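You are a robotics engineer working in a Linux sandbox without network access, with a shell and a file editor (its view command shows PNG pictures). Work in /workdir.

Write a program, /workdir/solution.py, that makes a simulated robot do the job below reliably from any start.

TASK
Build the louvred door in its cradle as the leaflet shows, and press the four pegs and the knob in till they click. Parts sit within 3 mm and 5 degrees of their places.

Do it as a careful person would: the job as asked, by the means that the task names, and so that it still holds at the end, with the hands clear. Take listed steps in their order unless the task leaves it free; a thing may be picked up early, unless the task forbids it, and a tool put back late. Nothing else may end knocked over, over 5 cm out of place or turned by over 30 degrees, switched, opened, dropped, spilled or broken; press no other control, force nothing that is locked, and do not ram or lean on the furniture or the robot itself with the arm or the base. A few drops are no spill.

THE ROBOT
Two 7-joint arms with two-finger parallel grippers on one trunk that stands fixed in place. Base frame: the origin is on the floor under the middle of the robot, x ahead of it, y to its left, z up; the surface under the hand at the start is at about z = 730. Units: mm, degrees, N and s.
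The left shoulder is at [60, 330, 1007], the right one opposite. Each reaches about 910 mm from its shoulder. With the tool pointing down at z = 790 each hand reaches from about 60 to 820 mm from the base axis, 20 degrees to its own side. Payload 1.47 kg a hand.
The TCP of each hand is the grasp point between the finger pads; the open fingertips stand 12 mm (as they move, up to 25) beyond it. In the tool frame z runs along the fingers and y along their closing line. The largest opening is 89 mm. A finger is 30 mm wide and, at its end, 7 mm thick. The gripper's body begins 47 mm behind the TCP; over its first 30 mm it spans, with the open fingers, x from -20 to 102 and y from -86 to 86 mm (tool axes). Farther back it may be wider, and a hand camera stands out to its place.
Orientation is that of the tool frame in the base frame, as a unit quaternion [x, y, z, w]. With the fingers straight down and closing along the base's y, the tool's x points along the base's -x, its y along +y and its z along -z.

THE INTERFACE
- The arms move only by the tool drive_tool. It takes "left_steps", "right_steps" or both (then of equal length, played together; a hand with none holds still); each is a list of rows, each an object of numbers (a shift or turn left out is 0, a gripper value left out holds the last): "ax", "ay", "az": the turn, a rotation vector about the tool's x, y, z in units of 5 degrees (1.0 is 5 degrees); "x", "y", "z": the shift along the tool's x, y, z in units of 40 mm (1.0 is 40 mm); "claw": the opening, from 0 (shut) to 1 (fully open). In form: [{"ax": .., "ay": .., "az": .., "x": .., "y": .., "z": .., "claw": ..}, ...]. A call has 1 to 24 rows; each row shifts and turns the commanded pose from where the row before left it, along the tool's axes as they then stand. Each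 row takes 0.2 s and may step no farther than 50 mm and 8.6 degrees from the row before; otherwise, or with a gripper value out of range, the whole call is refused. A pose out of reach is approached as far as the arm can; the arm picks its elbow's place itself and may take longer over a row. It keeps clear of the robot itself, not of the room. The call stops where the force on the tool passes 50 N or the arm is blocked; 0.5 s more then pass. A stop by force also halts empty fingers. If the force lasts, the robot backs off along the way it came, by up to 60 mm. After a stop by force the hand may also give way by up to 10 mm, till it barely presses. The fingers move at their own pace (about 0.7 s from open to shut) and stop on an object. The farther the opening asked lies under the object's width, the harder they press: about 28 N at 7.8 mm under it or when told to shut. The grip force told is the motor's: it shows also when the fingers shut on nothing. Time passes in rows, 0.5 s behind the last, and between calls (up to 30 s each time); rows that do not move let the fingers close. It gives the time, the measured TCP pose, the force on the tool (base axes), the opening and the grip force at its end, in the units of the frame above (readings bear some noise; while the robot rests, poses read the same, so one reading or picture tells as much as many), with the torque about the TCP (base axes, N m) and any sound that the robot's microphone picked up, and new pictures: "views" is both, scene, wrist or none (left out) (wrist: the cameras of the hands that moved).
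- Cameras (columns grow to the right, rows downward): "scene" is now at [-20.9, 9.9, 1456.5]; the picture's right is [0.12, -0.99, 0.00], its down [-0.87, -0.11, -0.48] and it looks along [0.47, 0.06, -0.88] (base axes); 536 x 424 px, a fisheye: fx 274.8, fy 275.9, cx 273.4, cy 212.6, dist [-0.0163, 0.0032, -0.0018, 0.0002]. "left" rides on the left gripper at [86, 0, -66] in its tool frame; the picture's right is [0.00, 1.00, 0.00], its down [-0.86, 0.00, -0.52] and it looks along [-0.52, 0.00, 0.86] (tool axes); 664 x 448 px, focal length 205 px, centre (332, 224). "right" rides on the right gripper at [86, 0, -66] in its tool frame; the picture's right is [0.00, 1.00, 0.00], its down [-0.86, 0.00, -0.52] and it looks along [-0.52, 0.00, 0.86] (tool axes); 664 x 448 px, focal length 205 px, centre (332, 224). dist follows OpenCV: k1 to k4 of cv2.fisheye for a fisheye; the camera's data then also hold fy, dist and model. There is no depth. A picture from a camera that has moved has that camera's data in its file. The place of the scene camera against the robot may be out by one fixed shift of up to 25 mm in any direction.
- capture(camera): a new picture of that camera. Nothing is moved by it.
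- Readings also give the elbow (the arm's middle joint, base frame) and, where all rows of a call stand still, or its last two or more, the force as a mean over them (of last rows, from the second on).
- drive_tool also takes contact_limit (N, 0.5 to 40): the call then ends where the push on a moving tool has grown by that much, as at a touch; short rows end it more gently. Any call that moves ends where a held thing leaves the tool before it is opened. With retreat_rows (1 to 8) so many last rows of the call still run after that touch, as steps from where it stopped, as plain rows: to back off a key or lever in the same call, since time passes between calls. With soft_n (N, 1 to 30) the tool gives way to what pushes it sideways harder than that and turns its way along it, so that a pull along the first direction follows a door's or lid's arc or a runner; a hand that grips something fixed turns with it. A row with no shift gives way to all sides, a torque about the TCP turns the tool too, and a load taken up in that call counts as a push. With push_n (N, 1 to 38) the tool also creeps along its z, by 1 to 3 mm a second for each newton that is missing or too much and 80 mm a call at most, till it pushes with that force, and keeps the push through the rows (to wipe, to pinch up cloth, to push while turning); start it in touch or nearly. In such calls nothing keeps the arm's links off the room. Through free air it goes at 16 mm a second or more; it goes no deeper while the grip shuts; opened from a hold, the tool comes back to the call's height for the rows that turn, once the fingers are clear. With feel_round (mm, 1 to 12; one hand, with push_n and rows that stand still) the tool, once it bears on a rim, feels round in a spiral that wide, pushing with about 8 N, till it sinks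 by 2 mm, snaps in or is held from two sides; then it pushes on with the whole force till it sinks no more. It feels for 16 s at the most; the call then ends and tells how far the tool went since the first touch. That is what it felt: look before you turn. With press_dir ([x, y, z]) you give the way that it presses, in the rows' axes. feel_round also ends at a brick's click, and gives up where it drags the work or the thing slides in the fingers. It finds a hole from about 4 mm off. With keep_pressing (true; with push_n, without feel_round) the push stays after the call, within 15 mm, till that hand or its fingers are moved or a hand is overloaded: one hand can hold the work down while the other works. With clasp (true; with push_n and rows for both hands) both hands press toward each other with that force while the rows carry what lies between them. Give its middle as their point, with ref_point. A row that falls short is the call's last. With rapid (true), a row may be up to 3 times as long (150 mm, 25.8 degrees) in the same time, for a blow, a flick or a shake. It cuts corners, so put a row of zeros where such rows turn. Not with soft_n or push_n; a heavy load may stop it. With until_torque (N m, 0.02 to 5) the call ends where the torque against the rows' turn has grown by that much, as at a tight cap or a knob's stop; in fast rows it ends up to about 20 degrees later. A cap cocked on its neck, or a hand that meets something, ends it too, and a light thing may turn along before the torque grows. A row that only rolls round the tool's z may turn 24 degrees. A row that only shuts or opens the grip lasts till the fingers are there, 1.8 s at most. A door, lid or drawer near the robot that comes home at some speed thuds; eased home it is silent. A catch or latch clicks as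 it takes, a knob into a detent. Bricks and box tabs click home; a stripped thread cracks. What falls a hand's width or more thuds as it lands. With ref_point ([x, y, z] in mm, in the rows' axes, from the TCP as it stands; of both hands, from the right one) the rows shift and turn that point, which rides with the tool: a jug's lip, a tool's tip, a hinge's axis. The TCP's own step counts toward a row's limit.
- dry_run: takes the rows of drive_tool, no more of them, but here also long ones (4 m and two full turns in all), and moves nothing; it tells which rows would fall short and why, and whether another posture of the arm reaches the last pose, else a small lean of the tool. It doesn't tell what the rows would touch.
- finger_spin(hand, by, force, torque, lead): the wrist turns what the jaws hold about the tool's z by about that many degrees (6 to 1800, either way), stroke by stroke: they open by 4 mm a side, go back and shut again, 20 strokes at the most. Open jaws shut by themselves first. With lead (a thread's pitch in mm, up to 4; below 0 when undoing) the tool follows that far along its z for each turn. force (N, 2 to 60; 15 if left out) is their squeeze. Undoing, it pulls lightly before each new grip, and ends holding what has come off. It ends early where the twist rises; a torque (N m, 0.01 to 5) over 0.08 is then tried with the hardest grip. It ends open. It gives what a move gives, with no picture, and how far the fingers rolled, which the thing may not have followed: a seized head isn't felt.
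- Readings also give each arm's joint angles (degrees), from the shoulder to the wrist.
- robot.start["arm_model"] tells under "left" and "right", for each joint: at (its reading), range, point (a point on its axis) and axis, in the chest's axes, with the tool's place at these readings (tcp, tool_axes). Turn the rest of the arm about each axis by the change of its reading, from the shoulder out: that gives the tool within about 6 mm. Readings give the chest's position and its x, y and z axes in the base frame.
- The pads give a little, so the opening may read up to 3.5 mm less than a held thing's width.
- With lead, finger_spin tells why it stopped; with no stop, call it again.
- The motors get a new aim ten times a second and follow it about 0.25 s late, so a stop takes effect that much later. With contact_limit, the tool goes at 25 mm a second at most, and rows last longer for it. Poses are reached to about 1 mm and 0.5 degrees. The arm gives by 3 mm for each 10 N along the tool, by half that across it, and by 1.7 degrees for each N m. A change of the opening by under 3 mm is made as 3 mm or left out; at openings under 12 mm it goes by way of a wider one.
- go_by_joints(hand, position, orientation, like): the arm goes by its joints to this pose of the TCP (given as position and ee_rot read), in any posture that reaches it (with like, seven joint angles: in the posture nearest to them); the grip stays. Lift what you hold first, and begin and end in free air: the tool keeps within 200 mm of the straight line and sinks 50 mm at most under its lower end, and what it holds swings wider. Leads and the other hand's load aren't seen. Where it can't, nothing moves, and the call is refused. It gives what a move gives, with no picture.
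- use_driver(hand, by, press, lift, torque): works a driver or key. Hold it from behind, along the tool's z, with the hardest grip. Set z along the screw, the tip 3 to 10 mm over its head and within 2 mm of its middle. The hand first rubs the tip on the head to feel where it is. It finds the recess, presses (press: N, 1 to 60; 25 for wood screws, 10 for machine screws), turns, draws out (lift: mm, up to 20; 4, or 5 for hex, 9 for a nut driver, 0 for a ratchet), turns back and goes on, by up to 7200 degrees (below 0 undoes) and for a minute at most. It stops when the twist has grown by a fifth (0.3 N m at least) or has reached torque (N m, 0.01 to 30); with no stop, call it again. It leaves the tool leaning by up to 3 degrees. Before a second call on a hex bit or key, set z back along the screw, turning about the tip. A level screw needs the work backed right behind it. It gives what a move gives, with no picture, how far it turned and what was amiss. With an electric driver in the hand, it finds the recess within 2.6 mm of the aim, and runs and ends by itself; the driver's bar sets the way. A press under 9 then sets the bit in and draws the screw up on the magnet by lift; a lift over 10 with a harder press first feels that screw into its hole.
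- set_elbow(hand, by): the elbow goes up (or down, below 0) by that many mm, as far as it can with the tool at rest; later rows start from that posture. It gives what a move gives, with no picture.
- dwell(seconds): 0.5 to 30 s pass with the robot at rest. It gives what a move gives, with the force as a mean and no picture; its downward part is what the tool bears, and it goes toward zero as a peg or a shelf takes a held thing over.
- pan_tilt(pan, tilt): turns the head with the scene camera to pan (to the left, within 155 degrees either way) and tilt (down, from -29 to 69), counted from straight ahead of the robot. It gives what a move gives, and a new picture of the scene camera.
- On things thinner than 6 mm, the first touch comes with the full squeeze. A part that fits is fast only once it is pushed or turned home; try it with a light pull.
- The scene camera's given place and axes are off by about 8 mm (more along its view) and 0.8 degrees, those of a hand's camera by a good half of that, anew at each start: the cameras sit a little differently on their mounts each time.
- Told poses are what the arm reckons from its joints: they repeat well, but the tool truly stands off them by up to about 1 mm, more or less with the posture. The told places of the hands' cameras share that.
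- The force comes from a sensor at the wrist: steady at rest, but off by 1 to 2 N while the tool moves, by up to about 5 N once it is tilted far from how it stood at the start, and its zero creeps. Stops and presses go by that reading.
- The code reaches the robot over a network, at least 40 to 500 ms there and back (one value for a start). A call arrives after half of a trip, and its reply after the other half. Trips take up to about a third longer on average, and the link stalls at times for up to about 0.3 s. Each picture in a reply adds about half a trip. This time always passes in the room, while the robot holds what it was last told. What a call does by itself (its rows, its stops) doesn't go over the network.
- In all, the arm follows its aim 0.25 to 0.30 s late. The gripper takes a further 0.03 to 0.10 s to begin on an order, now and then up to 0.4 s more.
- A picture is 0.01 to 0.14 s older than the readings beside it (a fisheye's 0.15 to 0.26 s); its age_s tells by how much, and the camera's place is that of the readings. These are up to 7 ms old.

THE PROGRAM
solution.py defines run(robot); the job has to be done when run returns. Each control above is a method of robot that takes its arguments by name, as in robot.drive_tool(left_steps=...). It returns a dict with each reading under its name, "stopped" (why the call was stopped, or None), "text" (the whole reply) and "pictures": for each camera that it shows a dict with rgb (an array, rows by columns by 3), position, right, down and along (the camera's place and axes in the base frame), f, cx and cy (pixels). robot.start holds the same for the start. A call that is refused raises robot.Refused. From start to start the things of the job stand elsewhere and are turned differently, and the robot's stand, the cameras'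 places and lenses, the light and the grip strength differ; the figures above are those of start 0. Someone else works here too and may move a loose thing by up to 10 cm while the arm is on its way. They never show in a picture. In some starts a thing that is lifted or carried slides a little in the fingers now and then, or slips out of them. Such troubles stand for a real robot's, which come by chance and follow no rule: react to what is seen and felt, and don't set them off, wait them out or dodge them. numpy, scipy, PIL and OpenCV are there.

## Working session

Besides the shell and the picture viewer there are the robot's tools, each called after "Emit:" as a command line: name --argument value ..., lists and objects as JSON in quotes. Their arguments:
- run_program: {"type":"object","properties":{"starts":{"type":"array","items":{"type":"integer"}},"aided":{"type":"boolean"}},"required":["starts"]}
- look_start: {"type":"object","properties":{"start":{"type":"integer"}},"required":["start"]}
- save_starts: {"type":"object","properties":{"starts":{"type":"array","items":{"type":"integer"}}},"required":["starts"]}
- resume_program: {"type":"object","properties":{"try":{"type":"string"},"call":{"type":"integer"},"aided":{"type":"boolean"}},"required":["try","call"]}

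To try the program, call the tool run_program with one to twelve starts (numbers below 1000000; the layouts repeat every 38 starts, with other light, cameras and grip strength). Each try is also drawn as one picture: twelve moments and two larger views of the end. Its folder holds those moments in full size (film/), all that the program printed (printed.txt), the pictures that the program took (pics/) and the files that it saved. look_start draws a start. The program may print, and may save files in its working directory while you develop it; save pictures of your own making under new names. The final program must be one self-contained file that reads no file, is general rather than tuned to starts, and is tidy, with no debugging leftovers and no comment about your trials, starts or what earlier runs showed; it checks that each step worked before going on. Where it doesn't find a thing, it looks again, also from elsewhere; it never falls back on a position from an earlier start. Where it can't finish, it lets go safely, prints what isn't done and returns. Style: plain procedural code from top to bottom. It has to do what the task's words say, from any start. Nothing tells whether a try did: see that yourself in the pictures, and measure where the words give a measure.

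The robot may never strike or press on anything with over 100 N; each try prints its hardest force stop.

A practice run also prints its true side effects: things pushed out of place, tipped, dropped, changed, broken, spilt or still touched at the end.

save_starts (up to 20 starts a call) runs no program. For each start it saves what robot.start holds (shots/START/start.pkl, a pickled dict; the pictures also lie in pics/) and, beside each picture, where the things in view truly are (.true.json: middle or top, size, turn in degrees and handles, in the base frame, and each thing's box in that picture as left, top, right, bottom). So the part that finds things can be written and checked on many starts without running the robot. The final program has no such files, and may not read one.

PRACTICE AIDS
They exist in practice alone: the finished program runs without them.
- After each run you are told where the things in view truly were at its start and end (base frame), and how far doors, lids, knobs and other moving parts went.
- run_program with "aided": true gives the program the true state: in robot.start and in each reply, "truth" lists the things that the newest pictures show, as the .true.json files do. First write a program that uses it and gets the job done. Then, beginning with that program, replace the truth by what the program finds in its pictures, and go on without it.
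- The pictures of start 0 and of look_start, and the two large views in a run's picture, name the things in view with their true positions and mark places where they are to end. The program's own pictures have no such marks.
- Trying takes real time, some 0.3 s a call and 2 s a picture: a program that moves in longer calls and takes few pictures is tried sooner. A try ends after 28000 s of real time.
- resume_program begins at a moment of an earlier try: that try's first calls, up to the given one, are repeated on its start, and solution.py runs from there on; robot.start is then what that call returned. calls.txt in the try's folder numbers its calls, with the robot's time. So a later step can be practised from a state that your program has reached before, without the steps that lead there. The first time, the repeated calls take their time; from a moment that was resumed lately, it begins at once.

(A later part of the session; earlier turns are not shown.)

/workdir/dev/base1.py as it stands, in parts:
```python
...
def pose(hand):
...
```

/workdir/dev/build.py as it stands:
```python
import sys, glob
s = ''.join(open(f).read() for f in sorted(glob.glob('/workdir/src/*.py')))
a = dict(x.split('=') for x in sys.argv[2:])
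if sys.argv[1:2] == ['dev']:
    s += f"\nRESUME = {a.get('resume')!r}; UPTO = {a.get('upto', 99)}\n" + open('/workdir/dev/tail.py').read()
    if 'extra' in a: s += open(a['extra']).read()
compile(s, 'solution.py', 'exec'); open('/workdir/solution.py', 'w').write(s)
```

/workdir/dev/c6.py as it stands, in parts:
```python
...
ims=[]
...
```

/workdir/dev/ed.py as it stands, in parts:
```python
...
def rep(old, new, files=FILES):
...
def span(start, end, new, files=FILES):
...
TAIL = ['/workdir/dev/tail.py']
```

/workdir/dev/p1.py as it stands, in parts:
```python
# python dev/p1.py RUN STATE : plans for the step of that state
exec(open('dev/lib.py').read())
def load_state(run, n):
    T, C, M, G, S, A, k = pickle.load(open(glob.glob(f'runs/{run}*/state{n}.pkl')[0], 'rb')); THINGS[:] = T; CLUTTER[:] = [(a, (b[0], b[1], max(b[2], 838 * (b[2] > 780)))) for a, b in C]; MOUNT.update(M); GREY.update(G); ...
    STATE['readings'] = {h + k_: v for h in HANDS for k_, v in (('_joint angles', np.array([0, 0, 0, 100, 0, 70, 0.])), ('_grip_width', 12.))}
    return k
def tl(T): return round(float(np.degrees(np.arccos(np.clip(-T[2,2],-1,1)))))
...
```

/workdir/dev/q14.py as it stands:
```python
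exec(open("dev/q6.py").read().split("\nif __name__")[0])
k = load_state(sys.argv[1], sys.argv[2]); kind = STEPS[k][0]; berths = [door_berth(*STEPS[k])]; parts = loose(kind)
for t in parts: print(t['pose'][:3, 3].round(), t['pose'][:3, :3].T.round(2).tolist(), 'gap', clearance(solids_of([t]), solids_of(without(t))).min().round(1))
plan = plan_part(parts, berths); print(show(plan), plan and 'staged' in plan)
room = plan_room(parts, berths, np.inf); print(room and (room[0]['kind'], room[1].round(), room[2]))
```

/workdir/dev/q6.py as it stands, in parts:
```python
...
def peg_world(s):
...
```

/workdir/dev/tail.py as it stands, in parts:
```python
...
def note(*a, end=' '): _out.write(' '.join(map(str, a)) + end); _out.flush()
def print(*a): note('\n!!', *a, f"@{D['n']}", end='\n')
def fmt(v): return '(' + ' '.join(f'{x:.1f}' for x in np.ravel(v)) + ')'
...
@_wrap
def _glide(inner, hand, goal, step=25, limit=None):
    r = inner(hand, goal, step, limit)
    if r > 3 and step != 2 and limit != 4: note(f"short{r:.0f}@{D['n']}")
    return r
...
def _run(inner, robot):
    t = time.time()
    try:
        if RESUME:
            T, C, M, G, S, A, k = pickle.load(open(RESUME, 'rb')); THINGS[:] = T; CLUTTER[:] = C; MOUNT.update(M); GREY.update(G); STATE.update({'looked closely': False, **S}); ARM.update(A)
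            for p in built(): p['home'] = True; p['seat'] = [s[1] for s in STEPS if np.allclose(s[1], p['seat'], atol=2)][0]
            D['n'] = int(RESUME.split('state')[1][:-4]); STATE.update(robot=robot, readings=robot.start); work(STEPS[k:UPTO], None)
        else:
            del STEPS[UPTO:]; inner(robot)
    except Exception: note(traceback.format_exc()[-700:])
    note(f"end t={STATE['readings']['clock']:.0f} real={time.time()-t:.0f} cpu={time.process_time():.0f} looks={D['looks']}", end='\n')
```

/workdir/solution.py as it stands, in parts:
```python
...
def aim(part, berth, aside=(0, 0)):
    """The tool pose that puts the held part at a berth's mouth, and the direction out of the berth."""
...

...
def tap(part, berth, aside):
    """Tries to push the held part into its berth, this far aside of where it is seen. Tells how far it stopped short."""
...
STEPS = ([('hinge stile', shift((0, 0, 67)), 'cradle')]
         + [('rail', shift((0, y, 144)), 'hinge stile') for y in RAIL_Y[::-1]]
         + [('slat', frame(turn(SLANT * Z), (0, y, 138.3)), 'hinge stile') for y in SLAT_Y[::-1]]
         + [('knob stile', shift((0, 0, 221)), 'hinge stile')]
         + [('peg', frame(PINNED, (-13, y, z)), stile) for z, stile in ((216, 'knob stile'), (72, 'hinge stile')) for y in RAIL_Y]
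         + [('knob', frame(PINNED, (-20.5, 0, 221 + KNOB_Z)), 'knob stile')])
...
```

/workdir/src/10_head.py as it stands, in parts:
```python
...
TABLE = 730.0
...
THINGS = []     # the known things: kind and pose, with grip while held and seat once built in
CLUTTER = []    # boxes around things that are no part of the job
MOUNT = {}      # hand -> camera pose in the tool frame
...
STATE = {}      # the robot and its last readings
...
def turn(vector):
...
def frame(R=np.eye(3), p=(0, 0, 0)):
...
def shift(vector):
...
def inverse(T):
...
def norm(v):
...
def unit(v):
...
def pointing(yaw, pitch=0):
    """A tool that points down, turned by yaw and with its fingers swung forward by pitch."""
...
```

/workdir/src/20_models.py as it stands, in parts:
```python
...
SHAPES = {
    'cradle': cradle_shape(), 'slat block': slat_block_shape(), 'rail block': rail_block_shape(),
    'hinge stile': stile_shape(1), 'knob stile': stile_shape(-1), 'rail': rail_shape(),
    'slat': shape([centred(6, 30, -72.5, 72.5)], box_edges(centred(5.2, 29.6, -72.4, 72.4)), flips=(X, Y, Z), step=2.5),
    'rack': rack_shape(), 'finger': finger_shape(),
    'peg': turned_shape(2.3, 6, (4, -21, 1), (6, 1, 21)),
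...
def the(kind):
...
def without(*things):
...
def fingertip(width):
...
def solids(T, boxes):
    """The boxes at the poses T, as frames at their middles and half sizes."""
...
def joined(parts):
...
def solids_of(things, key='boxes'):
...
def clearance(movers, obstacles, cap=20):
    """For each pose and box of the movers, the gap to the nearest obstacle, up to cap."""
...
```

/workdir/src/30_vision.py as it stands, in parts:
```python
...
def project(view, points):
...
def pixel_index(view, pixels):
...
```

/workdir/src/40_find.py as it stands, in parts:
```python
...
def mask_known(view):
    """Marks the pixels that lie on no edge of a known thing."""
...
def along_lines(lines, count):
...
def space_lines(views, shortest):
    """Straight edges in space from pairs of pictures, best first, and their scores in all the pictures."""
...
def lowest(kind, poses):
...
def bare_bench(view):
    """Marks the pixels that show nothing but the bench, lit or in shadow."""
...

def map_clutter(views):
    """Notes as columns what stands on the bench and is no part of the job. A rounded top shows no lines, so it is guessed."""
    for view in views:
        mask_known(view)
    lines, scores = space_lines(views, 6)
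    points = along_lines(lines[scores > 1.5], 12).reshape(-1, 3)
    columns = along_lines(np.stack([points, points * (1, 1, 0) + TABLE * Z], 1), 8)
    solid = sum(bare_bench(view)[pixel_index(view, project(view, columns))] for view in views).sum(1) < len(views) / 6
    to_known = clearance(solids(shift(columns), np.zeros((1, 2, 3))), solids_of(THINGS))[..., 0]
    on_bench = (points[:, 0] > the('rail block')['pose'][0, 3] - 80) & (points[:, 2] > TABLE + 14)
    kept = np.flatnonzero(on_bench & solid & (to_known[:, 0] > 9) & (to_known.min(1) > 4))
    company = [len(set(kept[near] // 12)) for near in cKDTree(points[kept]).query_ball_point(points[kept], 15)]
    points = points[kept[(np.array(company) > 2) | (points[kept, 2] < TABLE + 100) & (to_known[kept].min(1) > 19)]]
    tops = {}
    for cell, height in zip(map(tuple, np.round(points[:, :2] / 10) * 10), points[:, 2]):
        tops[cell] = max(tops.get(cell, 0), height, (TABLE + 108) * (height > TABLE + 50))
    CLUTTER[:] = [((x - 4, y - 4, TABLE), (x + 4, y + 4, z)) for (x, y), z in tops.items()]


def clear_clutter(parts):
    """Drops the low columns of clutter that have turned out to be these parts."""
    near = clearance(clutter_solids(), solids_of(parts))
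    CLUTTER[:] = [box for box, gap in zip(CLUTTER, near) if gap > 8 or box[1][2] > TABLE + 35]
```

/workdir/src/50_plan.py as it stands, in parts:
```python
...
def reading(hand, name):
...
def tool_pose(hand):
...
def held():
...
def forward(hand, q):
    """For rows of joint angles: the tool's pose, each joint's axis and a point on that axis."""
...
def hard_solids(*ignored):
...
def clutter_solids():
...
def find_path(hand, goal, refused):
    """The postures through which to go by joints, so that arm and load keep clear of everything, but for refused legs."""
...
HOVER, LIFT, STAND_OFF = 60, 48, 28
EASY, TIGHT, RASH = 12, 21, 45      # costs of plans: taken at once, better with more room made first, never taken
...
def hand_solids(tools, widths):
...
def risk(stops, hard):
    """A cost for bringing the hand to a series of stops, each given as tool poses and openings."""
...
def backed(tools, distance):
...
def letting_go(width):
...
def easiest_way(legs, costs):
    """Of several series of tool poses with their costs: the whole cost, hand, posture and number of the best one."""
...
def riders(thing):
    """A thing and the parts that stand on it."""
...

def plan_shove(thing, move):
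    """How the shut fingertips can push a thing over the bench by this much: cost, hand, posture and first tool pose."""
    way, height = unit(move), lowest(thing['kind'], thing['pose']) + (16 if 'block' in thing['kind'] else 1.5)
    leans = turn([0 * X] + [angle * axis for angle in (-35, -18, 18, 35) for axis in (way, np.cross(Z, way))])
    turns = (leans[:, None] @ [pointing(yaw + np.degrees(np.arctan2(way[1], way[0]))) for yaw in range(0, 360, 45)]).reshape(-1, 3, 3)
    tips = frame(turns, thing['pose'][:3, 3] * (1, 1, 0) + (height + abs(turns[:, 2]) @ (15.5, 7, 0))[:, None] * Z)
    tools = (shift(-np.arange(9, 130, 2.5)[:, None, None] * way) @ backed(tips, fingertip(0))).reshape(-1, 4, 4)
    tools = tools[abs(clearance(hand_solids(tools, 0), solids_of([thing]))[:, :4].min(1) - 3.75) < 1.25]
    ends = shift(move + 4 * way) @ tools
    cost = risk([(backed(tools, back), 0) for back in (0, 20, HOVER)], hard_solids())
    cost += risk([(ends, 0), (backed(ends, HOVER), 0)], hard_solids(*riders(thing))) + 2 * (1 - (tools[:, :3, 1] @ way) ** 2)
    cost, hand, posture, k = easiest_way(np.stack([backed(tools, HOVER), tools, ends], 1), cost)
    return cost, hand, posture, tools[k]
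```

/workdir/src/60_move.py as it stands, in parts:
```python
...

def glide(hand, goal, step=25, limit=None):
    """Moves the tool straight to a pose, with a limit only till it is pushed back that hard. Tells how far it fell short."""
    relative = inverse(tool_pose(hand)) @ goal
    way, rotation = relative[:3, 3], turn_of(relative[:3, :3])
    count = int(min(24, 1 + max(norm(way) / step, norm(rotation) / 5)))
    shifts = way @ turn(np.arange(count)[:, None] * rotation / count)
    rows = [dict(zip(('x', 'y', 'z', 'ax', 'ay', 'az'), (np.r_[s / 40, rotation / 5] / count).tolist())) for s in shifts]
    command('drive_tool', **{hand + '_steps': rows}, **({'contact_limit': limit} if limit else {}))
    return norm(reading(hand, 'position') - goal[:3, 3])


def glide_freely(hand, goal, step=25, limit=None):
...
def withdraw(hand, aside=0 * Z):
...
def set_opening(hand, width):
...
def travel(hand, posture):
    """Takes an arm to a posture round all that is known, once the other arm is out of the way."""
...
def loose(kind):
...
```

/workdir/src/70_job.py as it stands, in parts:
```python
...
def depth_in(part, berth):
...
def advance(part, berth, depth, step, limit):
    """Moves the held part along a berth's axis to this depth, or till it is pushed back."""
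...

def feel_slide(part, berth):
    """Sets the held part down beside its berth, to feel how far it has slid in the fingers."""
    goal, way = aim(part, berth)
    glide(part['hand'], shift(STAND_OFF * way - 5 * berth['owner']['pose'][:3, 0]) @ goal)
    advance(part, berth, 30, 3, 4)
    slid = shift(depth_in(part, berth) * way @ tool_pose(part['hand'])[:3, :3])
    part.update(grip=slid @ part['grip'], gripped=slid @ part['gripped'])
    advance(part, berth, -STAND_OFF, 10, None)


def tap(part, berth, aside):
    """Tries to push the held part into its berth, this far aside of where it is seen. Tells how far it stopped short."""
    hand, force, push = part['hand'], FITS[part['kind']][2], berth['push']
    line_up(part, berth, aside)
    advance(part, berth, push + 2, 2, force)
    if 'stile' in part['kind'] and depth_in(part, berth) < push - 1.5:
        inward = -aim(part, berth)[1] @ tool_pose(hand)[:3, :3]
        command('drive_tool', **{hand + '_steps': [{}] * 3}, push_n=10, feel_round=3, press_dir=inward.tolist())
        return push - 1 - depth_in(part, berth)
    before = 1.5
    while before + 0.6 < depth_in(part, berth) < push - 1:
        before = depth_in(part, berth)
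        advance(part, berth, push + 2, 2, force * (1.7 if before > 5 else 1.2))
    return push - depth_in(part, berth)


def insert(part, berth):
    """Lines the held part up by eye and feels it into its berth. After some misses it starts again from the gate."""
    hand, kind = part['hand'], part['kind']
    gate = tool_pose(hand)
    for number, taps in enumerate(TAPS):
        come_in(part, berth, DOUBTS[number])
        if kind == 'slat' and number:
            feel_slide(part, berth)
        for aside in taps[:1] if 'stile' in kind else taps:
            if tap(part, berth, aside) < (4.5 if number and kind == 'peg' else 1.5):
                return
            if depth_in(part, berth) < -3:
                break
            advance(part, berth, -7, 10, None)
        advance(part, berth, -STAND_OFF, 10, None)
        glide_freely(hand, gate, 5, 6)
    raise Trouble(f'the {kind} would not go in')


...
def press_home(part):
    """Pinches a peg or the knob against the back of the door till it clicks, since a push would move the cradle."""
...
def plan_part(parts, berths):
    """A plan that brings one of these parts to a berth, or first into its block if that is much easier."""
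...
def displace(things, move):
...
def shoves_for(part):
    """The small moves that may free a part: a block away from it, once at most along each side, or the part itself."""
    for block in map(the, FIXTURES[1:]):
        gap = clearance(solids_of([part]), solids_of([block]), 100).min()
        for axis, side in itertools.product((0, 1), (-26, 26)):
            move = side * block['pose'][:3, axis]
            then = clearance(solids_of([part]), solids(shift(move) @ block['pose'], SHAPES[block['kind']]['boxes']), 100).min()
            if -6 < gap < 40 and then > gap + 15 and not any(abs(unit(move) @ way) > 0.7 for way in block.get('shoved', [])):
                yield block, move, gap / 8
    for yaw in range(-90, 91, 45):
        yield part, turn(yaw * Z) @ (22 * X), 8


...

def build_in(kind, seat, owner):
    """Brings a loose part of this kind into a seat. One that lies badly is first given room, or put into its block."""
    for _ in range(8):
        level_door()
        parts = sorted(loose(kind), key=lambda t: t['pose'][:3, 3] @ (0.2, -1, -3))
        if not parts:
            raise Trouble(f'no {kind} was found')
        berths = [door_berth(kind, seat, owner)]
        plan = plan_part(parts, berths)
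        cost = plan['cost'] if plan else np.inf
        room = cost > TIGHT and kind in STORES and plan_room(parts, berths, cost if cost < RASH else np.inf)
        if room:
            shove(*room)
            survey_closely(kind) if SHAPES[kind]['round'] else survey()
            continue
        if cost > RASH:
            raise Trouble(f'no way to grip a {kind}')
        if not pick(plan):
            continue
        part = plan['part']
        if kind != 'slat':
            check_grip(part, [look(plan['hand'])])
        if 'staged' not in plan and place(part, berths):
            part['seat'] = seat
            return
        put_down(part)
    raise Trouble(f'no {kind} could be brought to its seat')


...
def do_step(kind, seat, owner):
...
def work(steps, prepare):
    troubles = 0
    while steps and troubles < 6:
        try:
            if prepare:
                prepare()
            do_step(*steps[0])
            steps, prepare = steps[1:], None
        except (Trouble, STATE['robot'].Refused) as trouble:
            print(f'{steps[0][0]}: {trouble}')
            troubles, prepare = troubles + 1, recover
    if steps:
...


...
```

```bash
cd /workdir && python - <<'E'
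exec(open('dev/ed.py').read())
span("def feel_slide(part, berth):","def tap(",'''def feel_slide(part, berth):
    """Sets the held part down beside its berth, to feel how far it has slid in the fingers."""
    goal, way = aim(part, berth)
    glide(part['hand'], shift(STAND_OFF * way - 5 * berth['owner']['pose'][:3, 0]) @ goal)
    advance(part, berth, 30, 3, 4)
    axis = way @ tool_pose(part['hand'])[:3, :3]
    part['grip'] = shift(depth_in(part, berth) * axis) @ part['grip']
    part['gripped'] = shift((part['grip'] - part['gripped'])[:3, 3] @ axis * axis) @ part['gripped']
    advance(part, berth, -STAND_OFF, 10, None)


''')
rep("""        if kind == 'slat' and number:
""","""        if kind == 'slat' and (number or norm((part['grip'] - part['gripped'])[:3, 3]) > 2.5):
""")
rep("""def glide(hand, goal, step=25, limit=None):""","""def glide(hand, goal, step=25, limit=None, **options):""")
rep("""**({'contact_limit': limit} if limit else {}))""","""**({'contact_limit': limit} if limit else {}), **options)""")
rep("def _glide(inner, hand, goal, step=25, limit=None):\n    r = inner(hand, goal, step, limit)","def _glide(inner, hand, goal, step=25, limit=None, **k):\n    r = inner(hand, goal, step, limit, **k)",TAIL)
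span("def plan_shove(thing, move):",None,'''def lies_flat(thing):
    return thing['kind'] == 'slat' and abs(thing['pose'][2, 0]) > 0.8


def plan_shove(thing, move):
    """How the shut fingertips can push a thing over the bench, or drag a flat one: cost, hand, posture and first tool pose."""
    way, height = unit(move), lowest(thing['kind'], thing['pose']) + (16 if 'block' in thing['kind'] else 1.5)
    side = Z if lies_flat(thing) else -way
    leans = turn([0 * X] + [angle * axis for angle in (-35, -18, 18, 35) for axis in (way, np.cross(Z, way))])
    turns = (leans[:, None] @ [pointing(yaw + np.degrees(np.arctan2(way[1], way[0]))) for yaw in range(0, 360, 45)]).reshape(-1, 3, 3)
    tips = frame(turns, thing['pose'][:3, 3] * (1, 1, 0) + (height + abs(turns[:, 2]) @ (15.5, 7, 0))[:, None] * Z)
    tools = (shift(np.arange(4, 130, 2.5)[:, None, None] * side) @ backed(tips, fingertip(0))).reshape(-1, 4, 4)
    tools = tools[abs(clearance(hand_solids(tools, 0), solids_of([thing]))[:, :4].min(1) - 3.75) < 1.25]
    ends = shift(move - 4 * side) @ tools
    cost = risk([(backed(tools, back), 0) for back in (0, 20, HOVER)], hard_solids()) + 2 * (1 - (tools[:, :3, 1] @ way) ** 2)
    cost += risk([(ends, 0), ((tools + ends) / 2, 0), (backed(ends, HOVER), 0)], hard_solids(*riders(thing)))
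    cost, hand, posture, k = easiest_way(np.stack([backed(tools, HOVER), tools, ends], 1), cost)
    return cost, hand, posture, tools[k or 0]
''')
span("    for yaw in range(-90, 91, 45):\n        yield part","def build_in",'''    if lies_flat(part):
        along = unit(part['pose'][:3, 2] * (1, 1, 0))
        moves = [a * along + b * np.cross(Z, along) for a in (0, -45, 45, -100, 100) for b in (-14, 14, -35, 35, 0) if a or b]
    else:
        moves = turn(np.arange(-90, 91, 45)[:, None] * Z) @ (22 * X)
    for move in sorted(moves, key=norm):
        yield part, move, 7 + norm(move) / 22


def plan_room(parts, berths, limit):
    """The shove after which one of these parts would be easiest to take, if that costs less than the limit."""
    best = None
    for part in parts:
        for thing, move, doubt in shoves_for(part):
            moved = riders(thing)
            track = solids(shift(np.linspace(0 * move, move, 6)) @ thing['pose'], SHAPES[thing['kind']]['boxes'])
            gaps_on_way = clearance(track, joined([solids_of(without(*moved)), clutter_solids()])).min(1)
            if doubt + 8 > limit or gaps_on_way.min() < min(3, gaps_on_way[0] - 0.5):
                continue
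            effort, *how = plan_shove(thing, move)
            if effort < RASH and doubt + effort / 2 + 7 < limit:
                displace(moved, move)
                plan = plan_part([part], berths)
                displace(moved, -move)
                cost = doubt + effort / 2 + min(plan['cost'] if plan else np.inf, RASH)
                if cost < limit:
                    best, limit = (thing, move, *how), cost
    return best


def shove(thing, move, hand, posture, start):
    set_opening(hand, 0)
    travel(hand, posture)
    glide_freely(hand, backed(start, 25))
    glide_freely(hand, start, 4, 5)
    if lies_flat(thing):
        glide(hand, shift(-10 * Z) @ start, 2, 3)
        glide(hand, shift(move) @ tool_pose(hand), 3, push_n=7)
    else:
        glide(hand, shift(move + 4 * unit(move)) @ start, 2.5, 12)
    displace(riders(thing), (reading(hand, 'position') - start[:3, 3] - 4 * unit(move)) * (1, 1, 0))
    thing['shoved'] = thing.get('shoved', []) + [unit(move)]
    withdraw(hand, -3 * unit(move))


''')
rep("""    while steps and troubles < 6:""","""    while steps and troubles < 5:""")
rep("""            steps, prepare = steps[1:], None
""","""            steps, troubles, prepare = steps[1:], 0, None
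""")
E
cat > dev/x_drop.py <<'E'
# drops parts on purpose on their way, and goes on past steps that fail
DROPS = {3 + 2: 1, 3 + 6: 1, 14: 1}; _rng = np.random.default_rng()
@_wrap
def _do_step(inner, kind, seat, owner):
    D['step'] = [i for i, s in enumerate(STEPS) if s[1] is seat][0]; inner(kind, seat, owner)
@_wrap
def _travel(inner, hand, posture):
    if held() and DROPS.get(D.get('step')):
        DROPS[D['step']] = 0; route = [reading(hand, 'joint angles')] + list(find_path(hand, posture, []))
        P = forward(hand, np.array(route))[0][:, :3, 3]; s = np.r_[0, np.cumsum(norm(np.diff(P, axis=0)))]; at = _rng.uniform(0.1, 0.95) * s[-1]
        q = np.array([np.interp(at, s, col) for col in np.array(route).T]); inner(hand, q)
        part = held()[0]; note('DROP' + fmt(part['pose'][:3, 3])); set_opening(hand, letting_go(part['width'])); set_opening(hand, 0)
    inner(hand, posture)
@_wrap
def _work(inner, steps, prepare):
    troubles = 0
    while steps:
        try:
            if prepare: prepare()
            do_step(*steps[0]); steps, troubles, prepare = steps[1:], 0, None
        except (Trouble, STATE['robot'].Refused) as trouble:
            print(f'{steps[0][0]}: {trouble}'); troubles, prepare = troubles + 1, recover
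            if troubles > 3 or troubles > 1 and str(trouble).startswith('no '):
                print('SKIPPED'); troubles = 0
                if steps[0][0] not in ('slat', 'peg'): break
                steps = steps[1:]
    inner([], None)
E
cp runs/039_start23/state431t.pkl runs/039_start23/state431.pkl; time python dev/q14.py 039_start23 431t; grep -n "^11 slat" runs/039_start23/out.txt | cut -c1-80
```

```text
[421. 186. 733.] [[-0.01, -0.0, -1.0], [-0.98, 0.18, 0.0], [0.18, 0.98, -0.0]] gap 1.5
None None
('slat', array([-18., -98.,   0.]), 'right')
16:11 slat@388 | shove slat(0.0 22.0)r t0@388 (0.3 22.1) survey t=886 cpu=25 cra
20:11 slat@470 
23:11 slat@508 
26:11 slat@546 
29:11 slat@584 
real	0m5.521s
user	0m5.523s
sys	0m0.120s
```

```bash
cd /workdir && python dev/build.py && (python -m pyflakes solution.py 2>&1 | head; true) && python dev/build.py dev extra=dev/x_drop.py && sed -n '/^def press_home/,/^def best_plan/p' src/70_job.py
```

```text
python3.13: No module named pyflakes
def press_home(part):
    """Pinches a peg or the knob against the back of the door till it clicks, since a push would move the cradle."""
    head = part['seat'] @ shift(SHAPES[part['kind']]['boxes'][..., 2].max() * Z)
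    span = (32 if part['kind'] == 'peg' else 14) - head[0, 3]
    pads = [spin(yaw * Z) @ spin(side * X) @ shift((aside, 0, lead - fingertip(span + 5)))
            for side in (-90, 90) for yaw in range(0, 360, 10) for aside in (-7, 0, 7) for lead in (8, 12, 16)]
    in_door = head @ shift(-span / 2 * Z) @ np.array(pads)
    level_door()
    closed, proud = the('cradle')['pose'] @ in_door, min(4, (89 - span) / 2 - 5) * (the('cradle')['pose'] @ head)[:3, 2]
    tools = shift(proud) @ closed
    cost = risk([(backed(tools, back), 89) for back in (0, 20, HOVER)] + [(closed, span + 7)], hard_solids(part))
    _, hand, posture, k = easiest_way(np.stack([backed(tools, HOVER), tools], 1), cost)
    if not hand:
        raise Trouble(f"no way to press the {part['kind']}")
    set_opening(hand, 89)
    travel(hand, posture)
    look_at_door(hand)
    goal = the('cradle')['pose'] @ in_door[k]
    glide_freely(hand, backed(shift(proud) @ goal, 25))
    glide_freely(hand, shift(proud) @ goal, 4, 4.5)
    glide(hand, goal)
    for _ in range(5):
        clicked = 'snap' in set_opening(hand, 0)['text']
        width = reading(hand, 'grip_width')
        set_opening(hand, width + 10)
        if clicked or width < span + 0.7:
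            break
    set_opening(hand, 89)
    withdraw(hand)
    if width < span - (3 if clicked else 1.2):
        del part['seat']
        raise Trouble(f"the {part['kind']} is not in its hole")
    if not clicked and width > span + 0.7:
        raise Trouble(f"the {part['kind']} did not click")


def best_plan(parts, berths):
```

```bash
cd /workdir && cat > dev/lint.py <<'E'
import ast, builtins, glob, symtable, re
s=''.join(open(f).read() for f in sorted(glob.glob('/workdir/src/*.py')))
top=symtable.symtable(s,'s','exec'); known={x.get_name() for x in top.get_symbols() if x.is_assigned() or x.is_imported() or x.is_namespace()}|set(dir(builtins))
def walk(t):
    for x in t.get_symbols():
        if x.is_global() and x.is_referenced() and x.get_name() not in known: print('undefined',t.get_name(),x.get_name())
        if t.get_type()=='function' and x.is_local() and not x.is_referenced() and x.get_name()[0] not in '_.' and not any(x.get_name() in c.get_identifiers() for c in t.get_children()): print('unused',t.get_name(),x.get_name())
    for c in t.get_children(): walk(c)
walk(top)
for n in known-set(dir(builtins)):
    if len(re.findall(r'\b'+n+r'\b',s))<2 and n!='run': print('unused global',n)
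print(len(s.split('\n')),'lines; longest',max(map(len,s.split('\n'))), 'over 130:',sum(len(l)>130 for l in s.split('\n')))
E
python dev/lint.py; cat > dev/q17.py <<'E'
# pinch plans for all five places
exec(open("dev/q6.py").read().split("\nif __name__")[0])
class Stop(Exception): pass
inner=easiest_way
def easiest_way(legs,costs):
    r=inner(legs,costs); out.append(f"{r[0]:.0f}{r[1] and r[1][0]}t{r[1] and tl(legs[r[3],1])}"); raise Stop
for s in map(int,sys.argv[1:]):
    peg_world(s); out=[]; THINGS[:]=without(*loose('peg'))
    for kind,seat,_ in STEPS[13:]:
        p=dict(kind=kind,seat=seat,pose=np.eye(4)); THINGS.append(p)
        try: press_home(p)
        except Stop: pass
    print(s,*out,flush=True)
E
timeout 500 python dev/q17.py $(seq 11 37) | paste - - -
```

```text
unused outline normal
unused end_rim normal
unused barrel_edges lean
unused all_of kind
unused without things
unused solids_of key
unused fingers_in pad
unused space_lines shortest
unused poses_on_lines edges
unused score count
unused turn_right_way aside
unused grasps_of sinks
unused grasps_of fine
unused pick_options opening
unused mouth_pose kind
unused place_options opening
unused riders on_top
unused survey start
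unused plan_placing compass
unused resting_places block
unused resting_places others
unused shoves_for along
1986 lines; longest 139 over 130: 16
11 2rt0 3lt0 26rt40 26lt50 2lt0	12 2rt10 3lt0 26rt40 27lt50 2lt0	13 2rt0 3lt0 26rt40 26lt50 2lt0
14 2rt10 3lt0 26rt40 33lt40 2lt0	15 2rt0 3lt0 26rt40 26lt50 2lt0	16 2rt0 3lt0 26rt40 26lt50 2lt0
17 3lt0 3lt0 26rt40 27lt40 2lt0	18 2rt0 3lt0 26rt40 26lt50 2lt0	19 2rt0 3lt0 26rt40 26lt50 2lt0
20 2rt0 3lt0 26rt40 27lt50 2lt0	21 2rt0 3lt0 26rt40 27lt50 2lt0	22 3lt0 3lt0 26rt40 infNonetNone 2lt0
23 2rt0 3lt0 26rt40 26lt50 2lt0	24 2rt0 3lt0 26rt40 26lt40 2lt0	25 3lt0 3lt0 26rt40 26lt50 2lt0
26 2rt10 3lt0 26rt40 26lt50 2lt0	27 3lt10 3lt0 26rt40 26lt50 2lt0	28 3lt0 3lt0 26rt40 26lt50 2lt0
29 3lt0 3lt0 26rt40 26lt50 2lt0	30 3lt0 3lt0 26rt40 26lt50 2lt0	31 3lt10 3lt0 26rt40 26lt50 2lt0
32 2rt0 3lt0 26rt40 26lt50 2lt0	33 2rt10 3lt0 26rt40 26lt50 2lt0	34 2rt10 3lt0 26rt40 27lt50 2lt0
35 2rt0 3lt0 26rt40 26lt50 2lt0	36 2rt0 3rt30 26rt40 27lt50 2rt0	37 2rt0 3lt0 26rt40 26lt50 2lt0
```

```bash
cd /workdir && cat > dev/q18.py <<'E'
exec(open("dev/q6.py").read().split("\nif __name__")[0])
class Stop(Exception): pass
inner=easiest_way
def easiest_way(legs,costs):
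    r=inner(legs,costs); k=r[3] if r[1] else costs.argmin(); T=legs[k,1]
    print(r[0],r[1],tl(T),'lowest costs',np.sort(costs)[[0,3,10,30]].round(),'finite',np.isfinite(costs).sum(), T[:3,:3].T.round(2).tolist())
    for back in (0,20,60):
        hs=hand_solids(backed(T,back)[None],89); print('  ',back,clearance(hs,hard_solids(p))[0].round().astype(int).tolist(),clearance(hs,clutter_solids()).min().round())
    raise Stop
for s in map(int,sys.argv[1:]):
    peg_world(s); THINGS[:]=without(*loose('peg'))
    for i,(kind,seat,_) in enumerate(STEPS[13:17]):
        p=dict(kind=kind,seat=seat,pose=np.eye(4)); THINGS.append(p)
        try: i>1 and press_home(p)
        except Stop: pass
E
python dev/q18.py 11 22
```

```text
26.150158016930888 right 40 lowest costs [26. 26. 26. inf] finite 14 [[0.0, -0.77, -0.64], [-1.0, -0.0, 0.0], [-0.0, 0.64, -0.77]]
   0 [20, 5, 20, 5, 20, 5, 20, 6, 5, 5, 20, 18, 5, 18, 20, 20, 1, 20, 20] 20.0
   20 [20, 5, 20, 5, 20, 9, 20, 10, 18, 18, 20, 20, 18, 20, 20, 20, 14, 20, 20] 20.0
   60 [20, 11, 20, 20, 20, 20, 20, 20, 20, 20, 20, 20, 20, 20, 20, 20, 20, 20, 20] 20.0
26.401295051523192 left 50 lowest costs [26. 26. 26. inf] finite 16 [[-0.0, 0.64, -0.77], [1.0, 0.0, -0.0], [0.0, -0.77, -0.64]]
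   0 [5, 19, 5, 19, 5, 20, 5, 19, 13, 13, 20, 20, 14, 20, 20, 20, 18, 20, 20] 20.0
   20 [5, 19, 5, 20, 15, 20, 18, 20, 20, 20, 20, 20, 20, 20, 20, 20, 20, 20, 20] 12.0
   60 [19, 20, 20, 20, 20, 20, 20, 20, 20, 20, 20, 20, 20, 20, 20, 20, 20, 20, 20] 11.0
26.106967169532073 right 40 lowest costs [26. 26. 26. inf] finite 14 [[0.0, -0.77, -0.64], [-1.0, -0.0, 0.0], [-0.0, 0.64, -0.77]]
   0 [19, 5, 19, 5, 20, 5, 20, 5, 5, 5, 20, 18, 5, 18, 20, 20, 1, 20, 20] 20.0
   20 [19, 5, 20, 5, 20, 9, 20, 10, 18, 18, 20, 20, 18, 20, 20, 20, 14, 20, 20] 20.0
   60 [20, 11, 20, 20, 20, 20, 20, 20, 20, 20, 20, 20, 20, 20, 20, 20, 20, 20, 20] 20.0
inf None 90 lowest costs [inf inf inf inf] finite 0 [[0.0, 0.0, 1.0], [1.0, 0.0, -0.0], [-0.0, 1.0, 0.0]]
   0 [5, 19, 5, 19, 5, 19, 5, 19, -15, -13, 6, 19, -41, -50, -55, -61, -29, -23, -18] 20.0
   20 [5, 19, 6, 19, 5, 19, 5, 19, -15, -13, 6, 19, -41, -50, -55, -61, -29, -20, -18] 20.0
   60 [5, 19, 6, 19, 5, 19, 5, 19, -15, -13, 6, 19, -41, -50, -55, -61, -29, -23, -18] 20.0
```

```bash
cd /workdir && python - <<'E'
exec(open('dev/ed.py').read())
span("def map_clutter(views):","def clear_clutter",'''def map_clutter(views):
    """Notes as columns what stands on the bench and is no part of the job. Upright edges may go on in a rounded top."""
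    for view in views:
        mask_known(view)
    lines, scores = space_lines(views, 6)
    lines = lines[scores > 1.5]
    points = along_lines(lines, 12).reshape(-1, 3)
    columns = along_lines(np.stack([points, points * (1, 1, 0) + TABLE * Z], 1), 8)
    solid = sum(bare_bench(view)[pixel_index(view, project(view, columns))] for view in views).sum(1) < len(views) / 6
    to_known = clearance(solids(shift(columns), np.zeros((1, 2, 3))), solids_of(THINGS))[..., 0]
    on_bench = (points[:, 0] > the('rail block')['pose'][0, 3] - 80) & (points[:, 2] > TABLE + 14)
    kept = np.flatnonzero(on_bench & solid & (to_known[:, 0] > 9) & (to_known.min(1) > 4))
    company = [len(set(kept[near] // 12)) for near in cKDTree(points[kept]).query_ball_point(points[kept], 15)]
    kept = kept[(np.array(company) > 2) | (points[kept, 2] < TABLE + 100) & (to_known[kept].min(1) > 19)]
    steep = (abs(unit(lines[:, 1] - lines[:, 0])[:, 2]) > 0.95).repeat(12) & (points[:, 2] > TABLE + 40)
    heights, tops = np.maximum(points[:, 2], (TABLE + 108) * steep), {}
    for cell, height in zip(map(tuple, np.round(points[kept, :2] / 10) * 10), heights[kept]):
        tops[cell] = max(tops.get(cell, 0), height)
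    CLUTTER[:] = [((x - 4, y - 4, TABLE), (x + 4, y + 4, z)) for (x, y), z in tops.items()]


''')
rep("CLUTTER[:] = [(a, (b[0], b[1], max(b[2], 838 * (b[2] > 780)))) for a, b in C]; MOUNT.update(M)","CLUTTER[:] = C; MOUNT.update(M)",['dev/p1.py'])
E
python dev/c6.py 039_start27 35 039_start27 608 039_start31 35 038_start18 592 039_start35 35 039_start22 35 >/tmp/a.txt; cat /tmp/a.txt; python dev/q18.py 22 14
```

```text
039_start27 328 10 [52. 54. 55. 55. 57. 60.] | 039_start27 326 12 [ 66. 108. 108. 108. 108. 108.] | 
039_start27 309 12 [55. 56. 57. 59. 62. 63.] | 039_start27 293 12 [ 62.  63. 108. 108. 108. 108.] | 
039_start31 407 8 [54. 56. 56. 59. 68. 99.] | 039_start31 425 9 [ 55.  68. 107. 107. 107. 107.] | 
038_start18 567 7 [46. 54. 56. 57. 58. 96.] | 038_start18 554 7 [ 56.  58. 107. 107. 107. 107.] | 
039_start35 628 9 [55. 55. 57. 59. 59. 75.] | 039_start35 625 11 [107. 108. 108. 108. 109. 110.] | 
039_start22 626 13 [107. 108. 108. 109. 109. 109.] | 039_start22 608 12 [108. 109. 109. 110. 110. 118.] | 
26.106967169532073 right 40 lowest costs [26. 26. 26. inf] finite 14 [[0.0, -0.77, -0.64], [-1.0, -0.0, 0.0], [-0.0, 0.64, -0.77]]
   0 [19, 5, 19, 5, 20, 5, 20, 5, 5, 5, 20, 18, 5, 18, 20, 20, 1, 20, 20] 20.0
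   20 [19, 5, 20, 5, 20, 9, 20, 10, 18, 18, 20, 20, 18, 20, 20, 20, 14, 20, 20] 20.0
   60 [20, 11, 20, 20, 20, 20, 20, 20, 20, 20, 20, 20, 20, 20, 20, 20, 20, 20, 20] 20.0
26.449250052582073 left 40 lowest costs [26. 27. 31. inf] finite 15 [[-0.0, 0.77, -0.64], [1.0, 0.0, -0.0], [0.0, -0.64, -0.77]]
   0 [5, 19, 5, 20, 5, 20, 5, 20, 5, 5, 18, 20, 5, 18, 20, 20, 1, 20, 20] 20.0
   20 [5, 19, 5, 20, 9, 20, 10, 20, 18, 18, 20, 20, 18, 20, 20, 20, 14, 20, 20] 20.0
   60 [11, 20, 20, 20, 20, 20, 20, 20, 20, 20, 20, 20, 20, 20, 20, 20, 20, 20, 20] 20.0
26.17095605073461 right 40 lowest costs [26. 26. 26. inf] finite 17 [[0.0, -0.77, -0.64], [-1.0, -0.0, 0.0], [-0.0, 0.64, -0.77]]
   0 [19, 5, 20, 5, 20, 5, 20, 5, 5, 5, 20, 18, 5, 18, 20, 20, 1, 20, 20] 20.0
   20 [19, 5, 20, 5, 20, 9, 20, 10, 18, 18, 20, 20, 18, 20, 20, 20, 14, 20, 20] 20.0
   60 [20, 11, 20, 20, 20, 20, 20, 20, 20, 20, 20, 20, 20, 20, 20, 20, 20, 20, 20] 20.0
28.020898911652633 left 40 lowest costs [27. 36. inf inf] finite 4 [[-0.0, 0.77, -0.64], [1.0, 0.0, -0.0], [0.0, -0.64, -0.77]]
   0 [5, 20, 5, 20, 5, 20, 5, 20, 5, 5, 18, 20, 5, 18, 20, 20, 1, 20, 20] 12.0
   20 [5, 20, 5, 20, 9, 20, 10, 20, 18, 18, 20, 20, 18, 20, 20, 20, 14, 20, 20] 20.0
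   60 [11, 20, 20, 20, 20, 20, 20, 20, 20, 20, 20, 20, 20, 20, 20, 20, 20, 20, 20] 20.0
```

```bash
cd /workdir && python - <<'E'
exec(open('dev/ed.py').read())
rep("for yaw in range(0, 360, 10) for aside in (-7, 0, 7) for lead in (8, 12, 16)]","for yaw in range(0, 360, 5) for aside in (-10, -5, 0, 5, 10) for lead in (8, 12, 16)]")
rep("""+ [(closed, span + 7)], hard_solids(part))
""","""+ [(closed, span + 7)], hard_solids(part))
    cost += abs(np.array(pads)[:, :3, 3] * np.array(pads)[:, :3, 0]).sum(1) * 0
""")
rep("""    cost += abs(np.array(pads)[:, :3, 3] * np.array(pads)[:, :3, 0]).sum(1) * 0
""","""    cost += (inverse(np.array(pads))[:, 0, 3] / 10) ** 2
""")
E
python dev/q18.py 22 14 11 | cut -c1-150; timeout 500 python dev/q17.py $(seq 11 37) | paste - - -
```

```text
26.18309900447072 right 50 lowest costs [26. 26. 26. 27.] finite 47 [[0.0, -0.64, -0.77], [-1.0, -0.0, 0.0], [-0.0, 0.77, -0.64]]
   0 [19, 5, 19, 5, 20, 5, 20, 5, 9, 9, 20, 20, 10, 20, 20, 20, 14, 8, 20] 20.0
   20 [19, 5, 20, 5, 20, 10, 20, 14, 20, 20, 20, 20, 20, 20, 20, 20, 20, 20, 20] 20.0
   60 [20, 15, 20, 20, 20, 20, 20, 20, 20, 20, 20, 20, 20, 20, 20, 20, 20, 20, 20] 20.0
26.896349894071154 left 55 lowest costs [26. 26. 27. 30.] finite 42 [[-0.0, 0.57, -0.82], [1.0, 0.0, -0.0], [0.0, -0.82, -0.57]]
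   0 [5, 19, 5, 20, 5, 20, 5, 20, 7, 7, 19, 20, 8, 20, 20, 20, 17, 20, 20] 19.0
   20 [5, 19, 5, 20, 8, 20, 12, 20, 20, 20, 20, 20, 20, 20, 20, 20, 20, 20, 20] 6.0
   60 [13, 20, 20, 20, 20, 20, 20, 20, 20, 20, 20, 20, 20, 20, 20, 20, 20, 20, 20] 7.0
26.278918984755883 right 50 lowest costs [26. 26. 26. 27.] finite 50 [[0.0, -0.64, -0.77], [-1.0, -0.0, 0.0], [-0.0, 0.77, -0.64]]
   0 [19, 5, 19, 5, 20, 5, 20, 5, 9, 9, 20, 20, 10, 20, 20, 20, 14, 7, 20] 20.0
   20 [19, 5, 20, 5, 20, 10, 20, 14, 20, 20, 20, 20, 20, 20, 20, 20, 20, 20, 20] 20.0
   60 [20, 15, 20, 20, 20, 20, 20, 20, 20, 20, 20, 20, 20, 20, 20, 20, 20, 20, 20] 20.0
29.321667836914596 left 45 lowest costs [28. 30. 36. inf] finite 16 [[-0.0, 0.71, -0.71], [1.0, 0.0, -0.0], [0.0, -0.71, -0.71]]
   0 [5, 19, 5, 19, 5, 20, 5, 20, 4, 4, 17, 20, 5, 20, 20, 20, 5, 20, 20] 12.0
   20 [5, 20, 5, 20, 7, 20, 9, 20, 18, 18, 20, 20, 19, 20, 20, 20, 19, 20, 20] 20.0
   60 [10, 20, 20, 20, 20, 20, 20, 20, 20, 20, 20, 20, 20, 20, 20, 20, 20, 20, 20] 20.0
26.250059974102854 right 50 lowest costs [26. 26. 26. 27.] finite 62 [[0.0, -0.64, -0.77], [-1.0, -0.0, 0.0], [-0.0, 0.77, -0.64]]
   0 [19, 5, 20, 5, 20, 6, 20, 6, 9, 9, 20, 20, 10, 20, 20, 20, 14, 8, 20] 20.0
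   20 [19, 6, 20, 6, 20, 10, 20, 14, 20, 20, 20, 20, 20, 20, 20, 20, 20, 20, 20] 20.0
   60 [20, 15, 20, 20, 20, 20, 20, 20, 20, 20, 20, 20, 20, 20, 20, 20, 20, 20, 20] 20.0
26.403028821481783 left 50 lowest costs [26. 26. 26. 27.] finite 66 [[-0.0, 0.64, -0.77], [1.0, 0.0, -0.0], [0.0, -0.77, -0.64]]
   0 [5, 19, 5, 19, 5, 20, 5, 20, 9, 9, 20, 20, 10, 20, 20, 20, 14, 20, 20] 20.0
   20 [5, 19, 5, 20, 10, 20, 14, 20, 20, 20, 20, 20, 20, 20, 20, 20, 20, 20, 20] 20.0
   60 [15, 20, 20, 20, 20, 20, 20, 20, 20, 20, 20, 20, 20, 20, 20, 20, 20, 20, 20] 15.0
11 2rt0 3lt0 26rt50 26lt50 2lt0	12 3rt5 3lt0 26rt50 27lt50 2lt0	13 2rt0 3lt0 26rt50 26lt50 2lt0
14 3rt5 3lt0 26rt50 29lt45 2lt0	15 2rt0 3lt0 26rt50 26lt50 2lt0	16 2rt0 3lt0 26rt50 26lt50 2lt0
17 3lt0 3lt0 26rt50 27lt50 2lt0	18 2rt0 3lt0 26rt50 9lt90 2lt0	19 2rt0 3lt0 26rt50 9lt90 2lt0
20 2rt0 3lt0 26rt50 27lt50 2lt0	21 2rt0 3lt0 26rt50 27lt50 2lt0	22 3lt0 3lt0 26rt50 27lt55 2lt0
23 2rt0 3lt0 26rt50 26lt50 2lt0	24 2rt0 3lt0 26rt50 27lt45 2lt0	25 3lt0 3lt0 26rt50 26lt50 2lt0
26 3rt5 3lt0 26lt50 26lt50 2lt0	27 3lt10 3lt0 26rt50 26lt50 2lt0	28 3lt0 3lt0 26rt50 26lt50 2lt0
29 3lt0 3lt0 26rt50 26lt50 2lt0	30 3lt0 3lt0 26rt50 26lt50 2lt0	31 3lt10 3lt0 26rt50 26lt50 2lt0
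32 2rt0 3lt0 26rt50 26lt50 2lt0	33 3rt5 3lt0 26rt50 26lt50 2lt0	34 3rt5 3lt0 26rt50 27lt50 2lt0
35 2rt0 3lt0 26rt50 26lt50 2lt0	36 2rt0 3rt30 26rt50 27lt50 2rt0	37 2rt0 3lt0 26rt50 26lt50 2lt0
```

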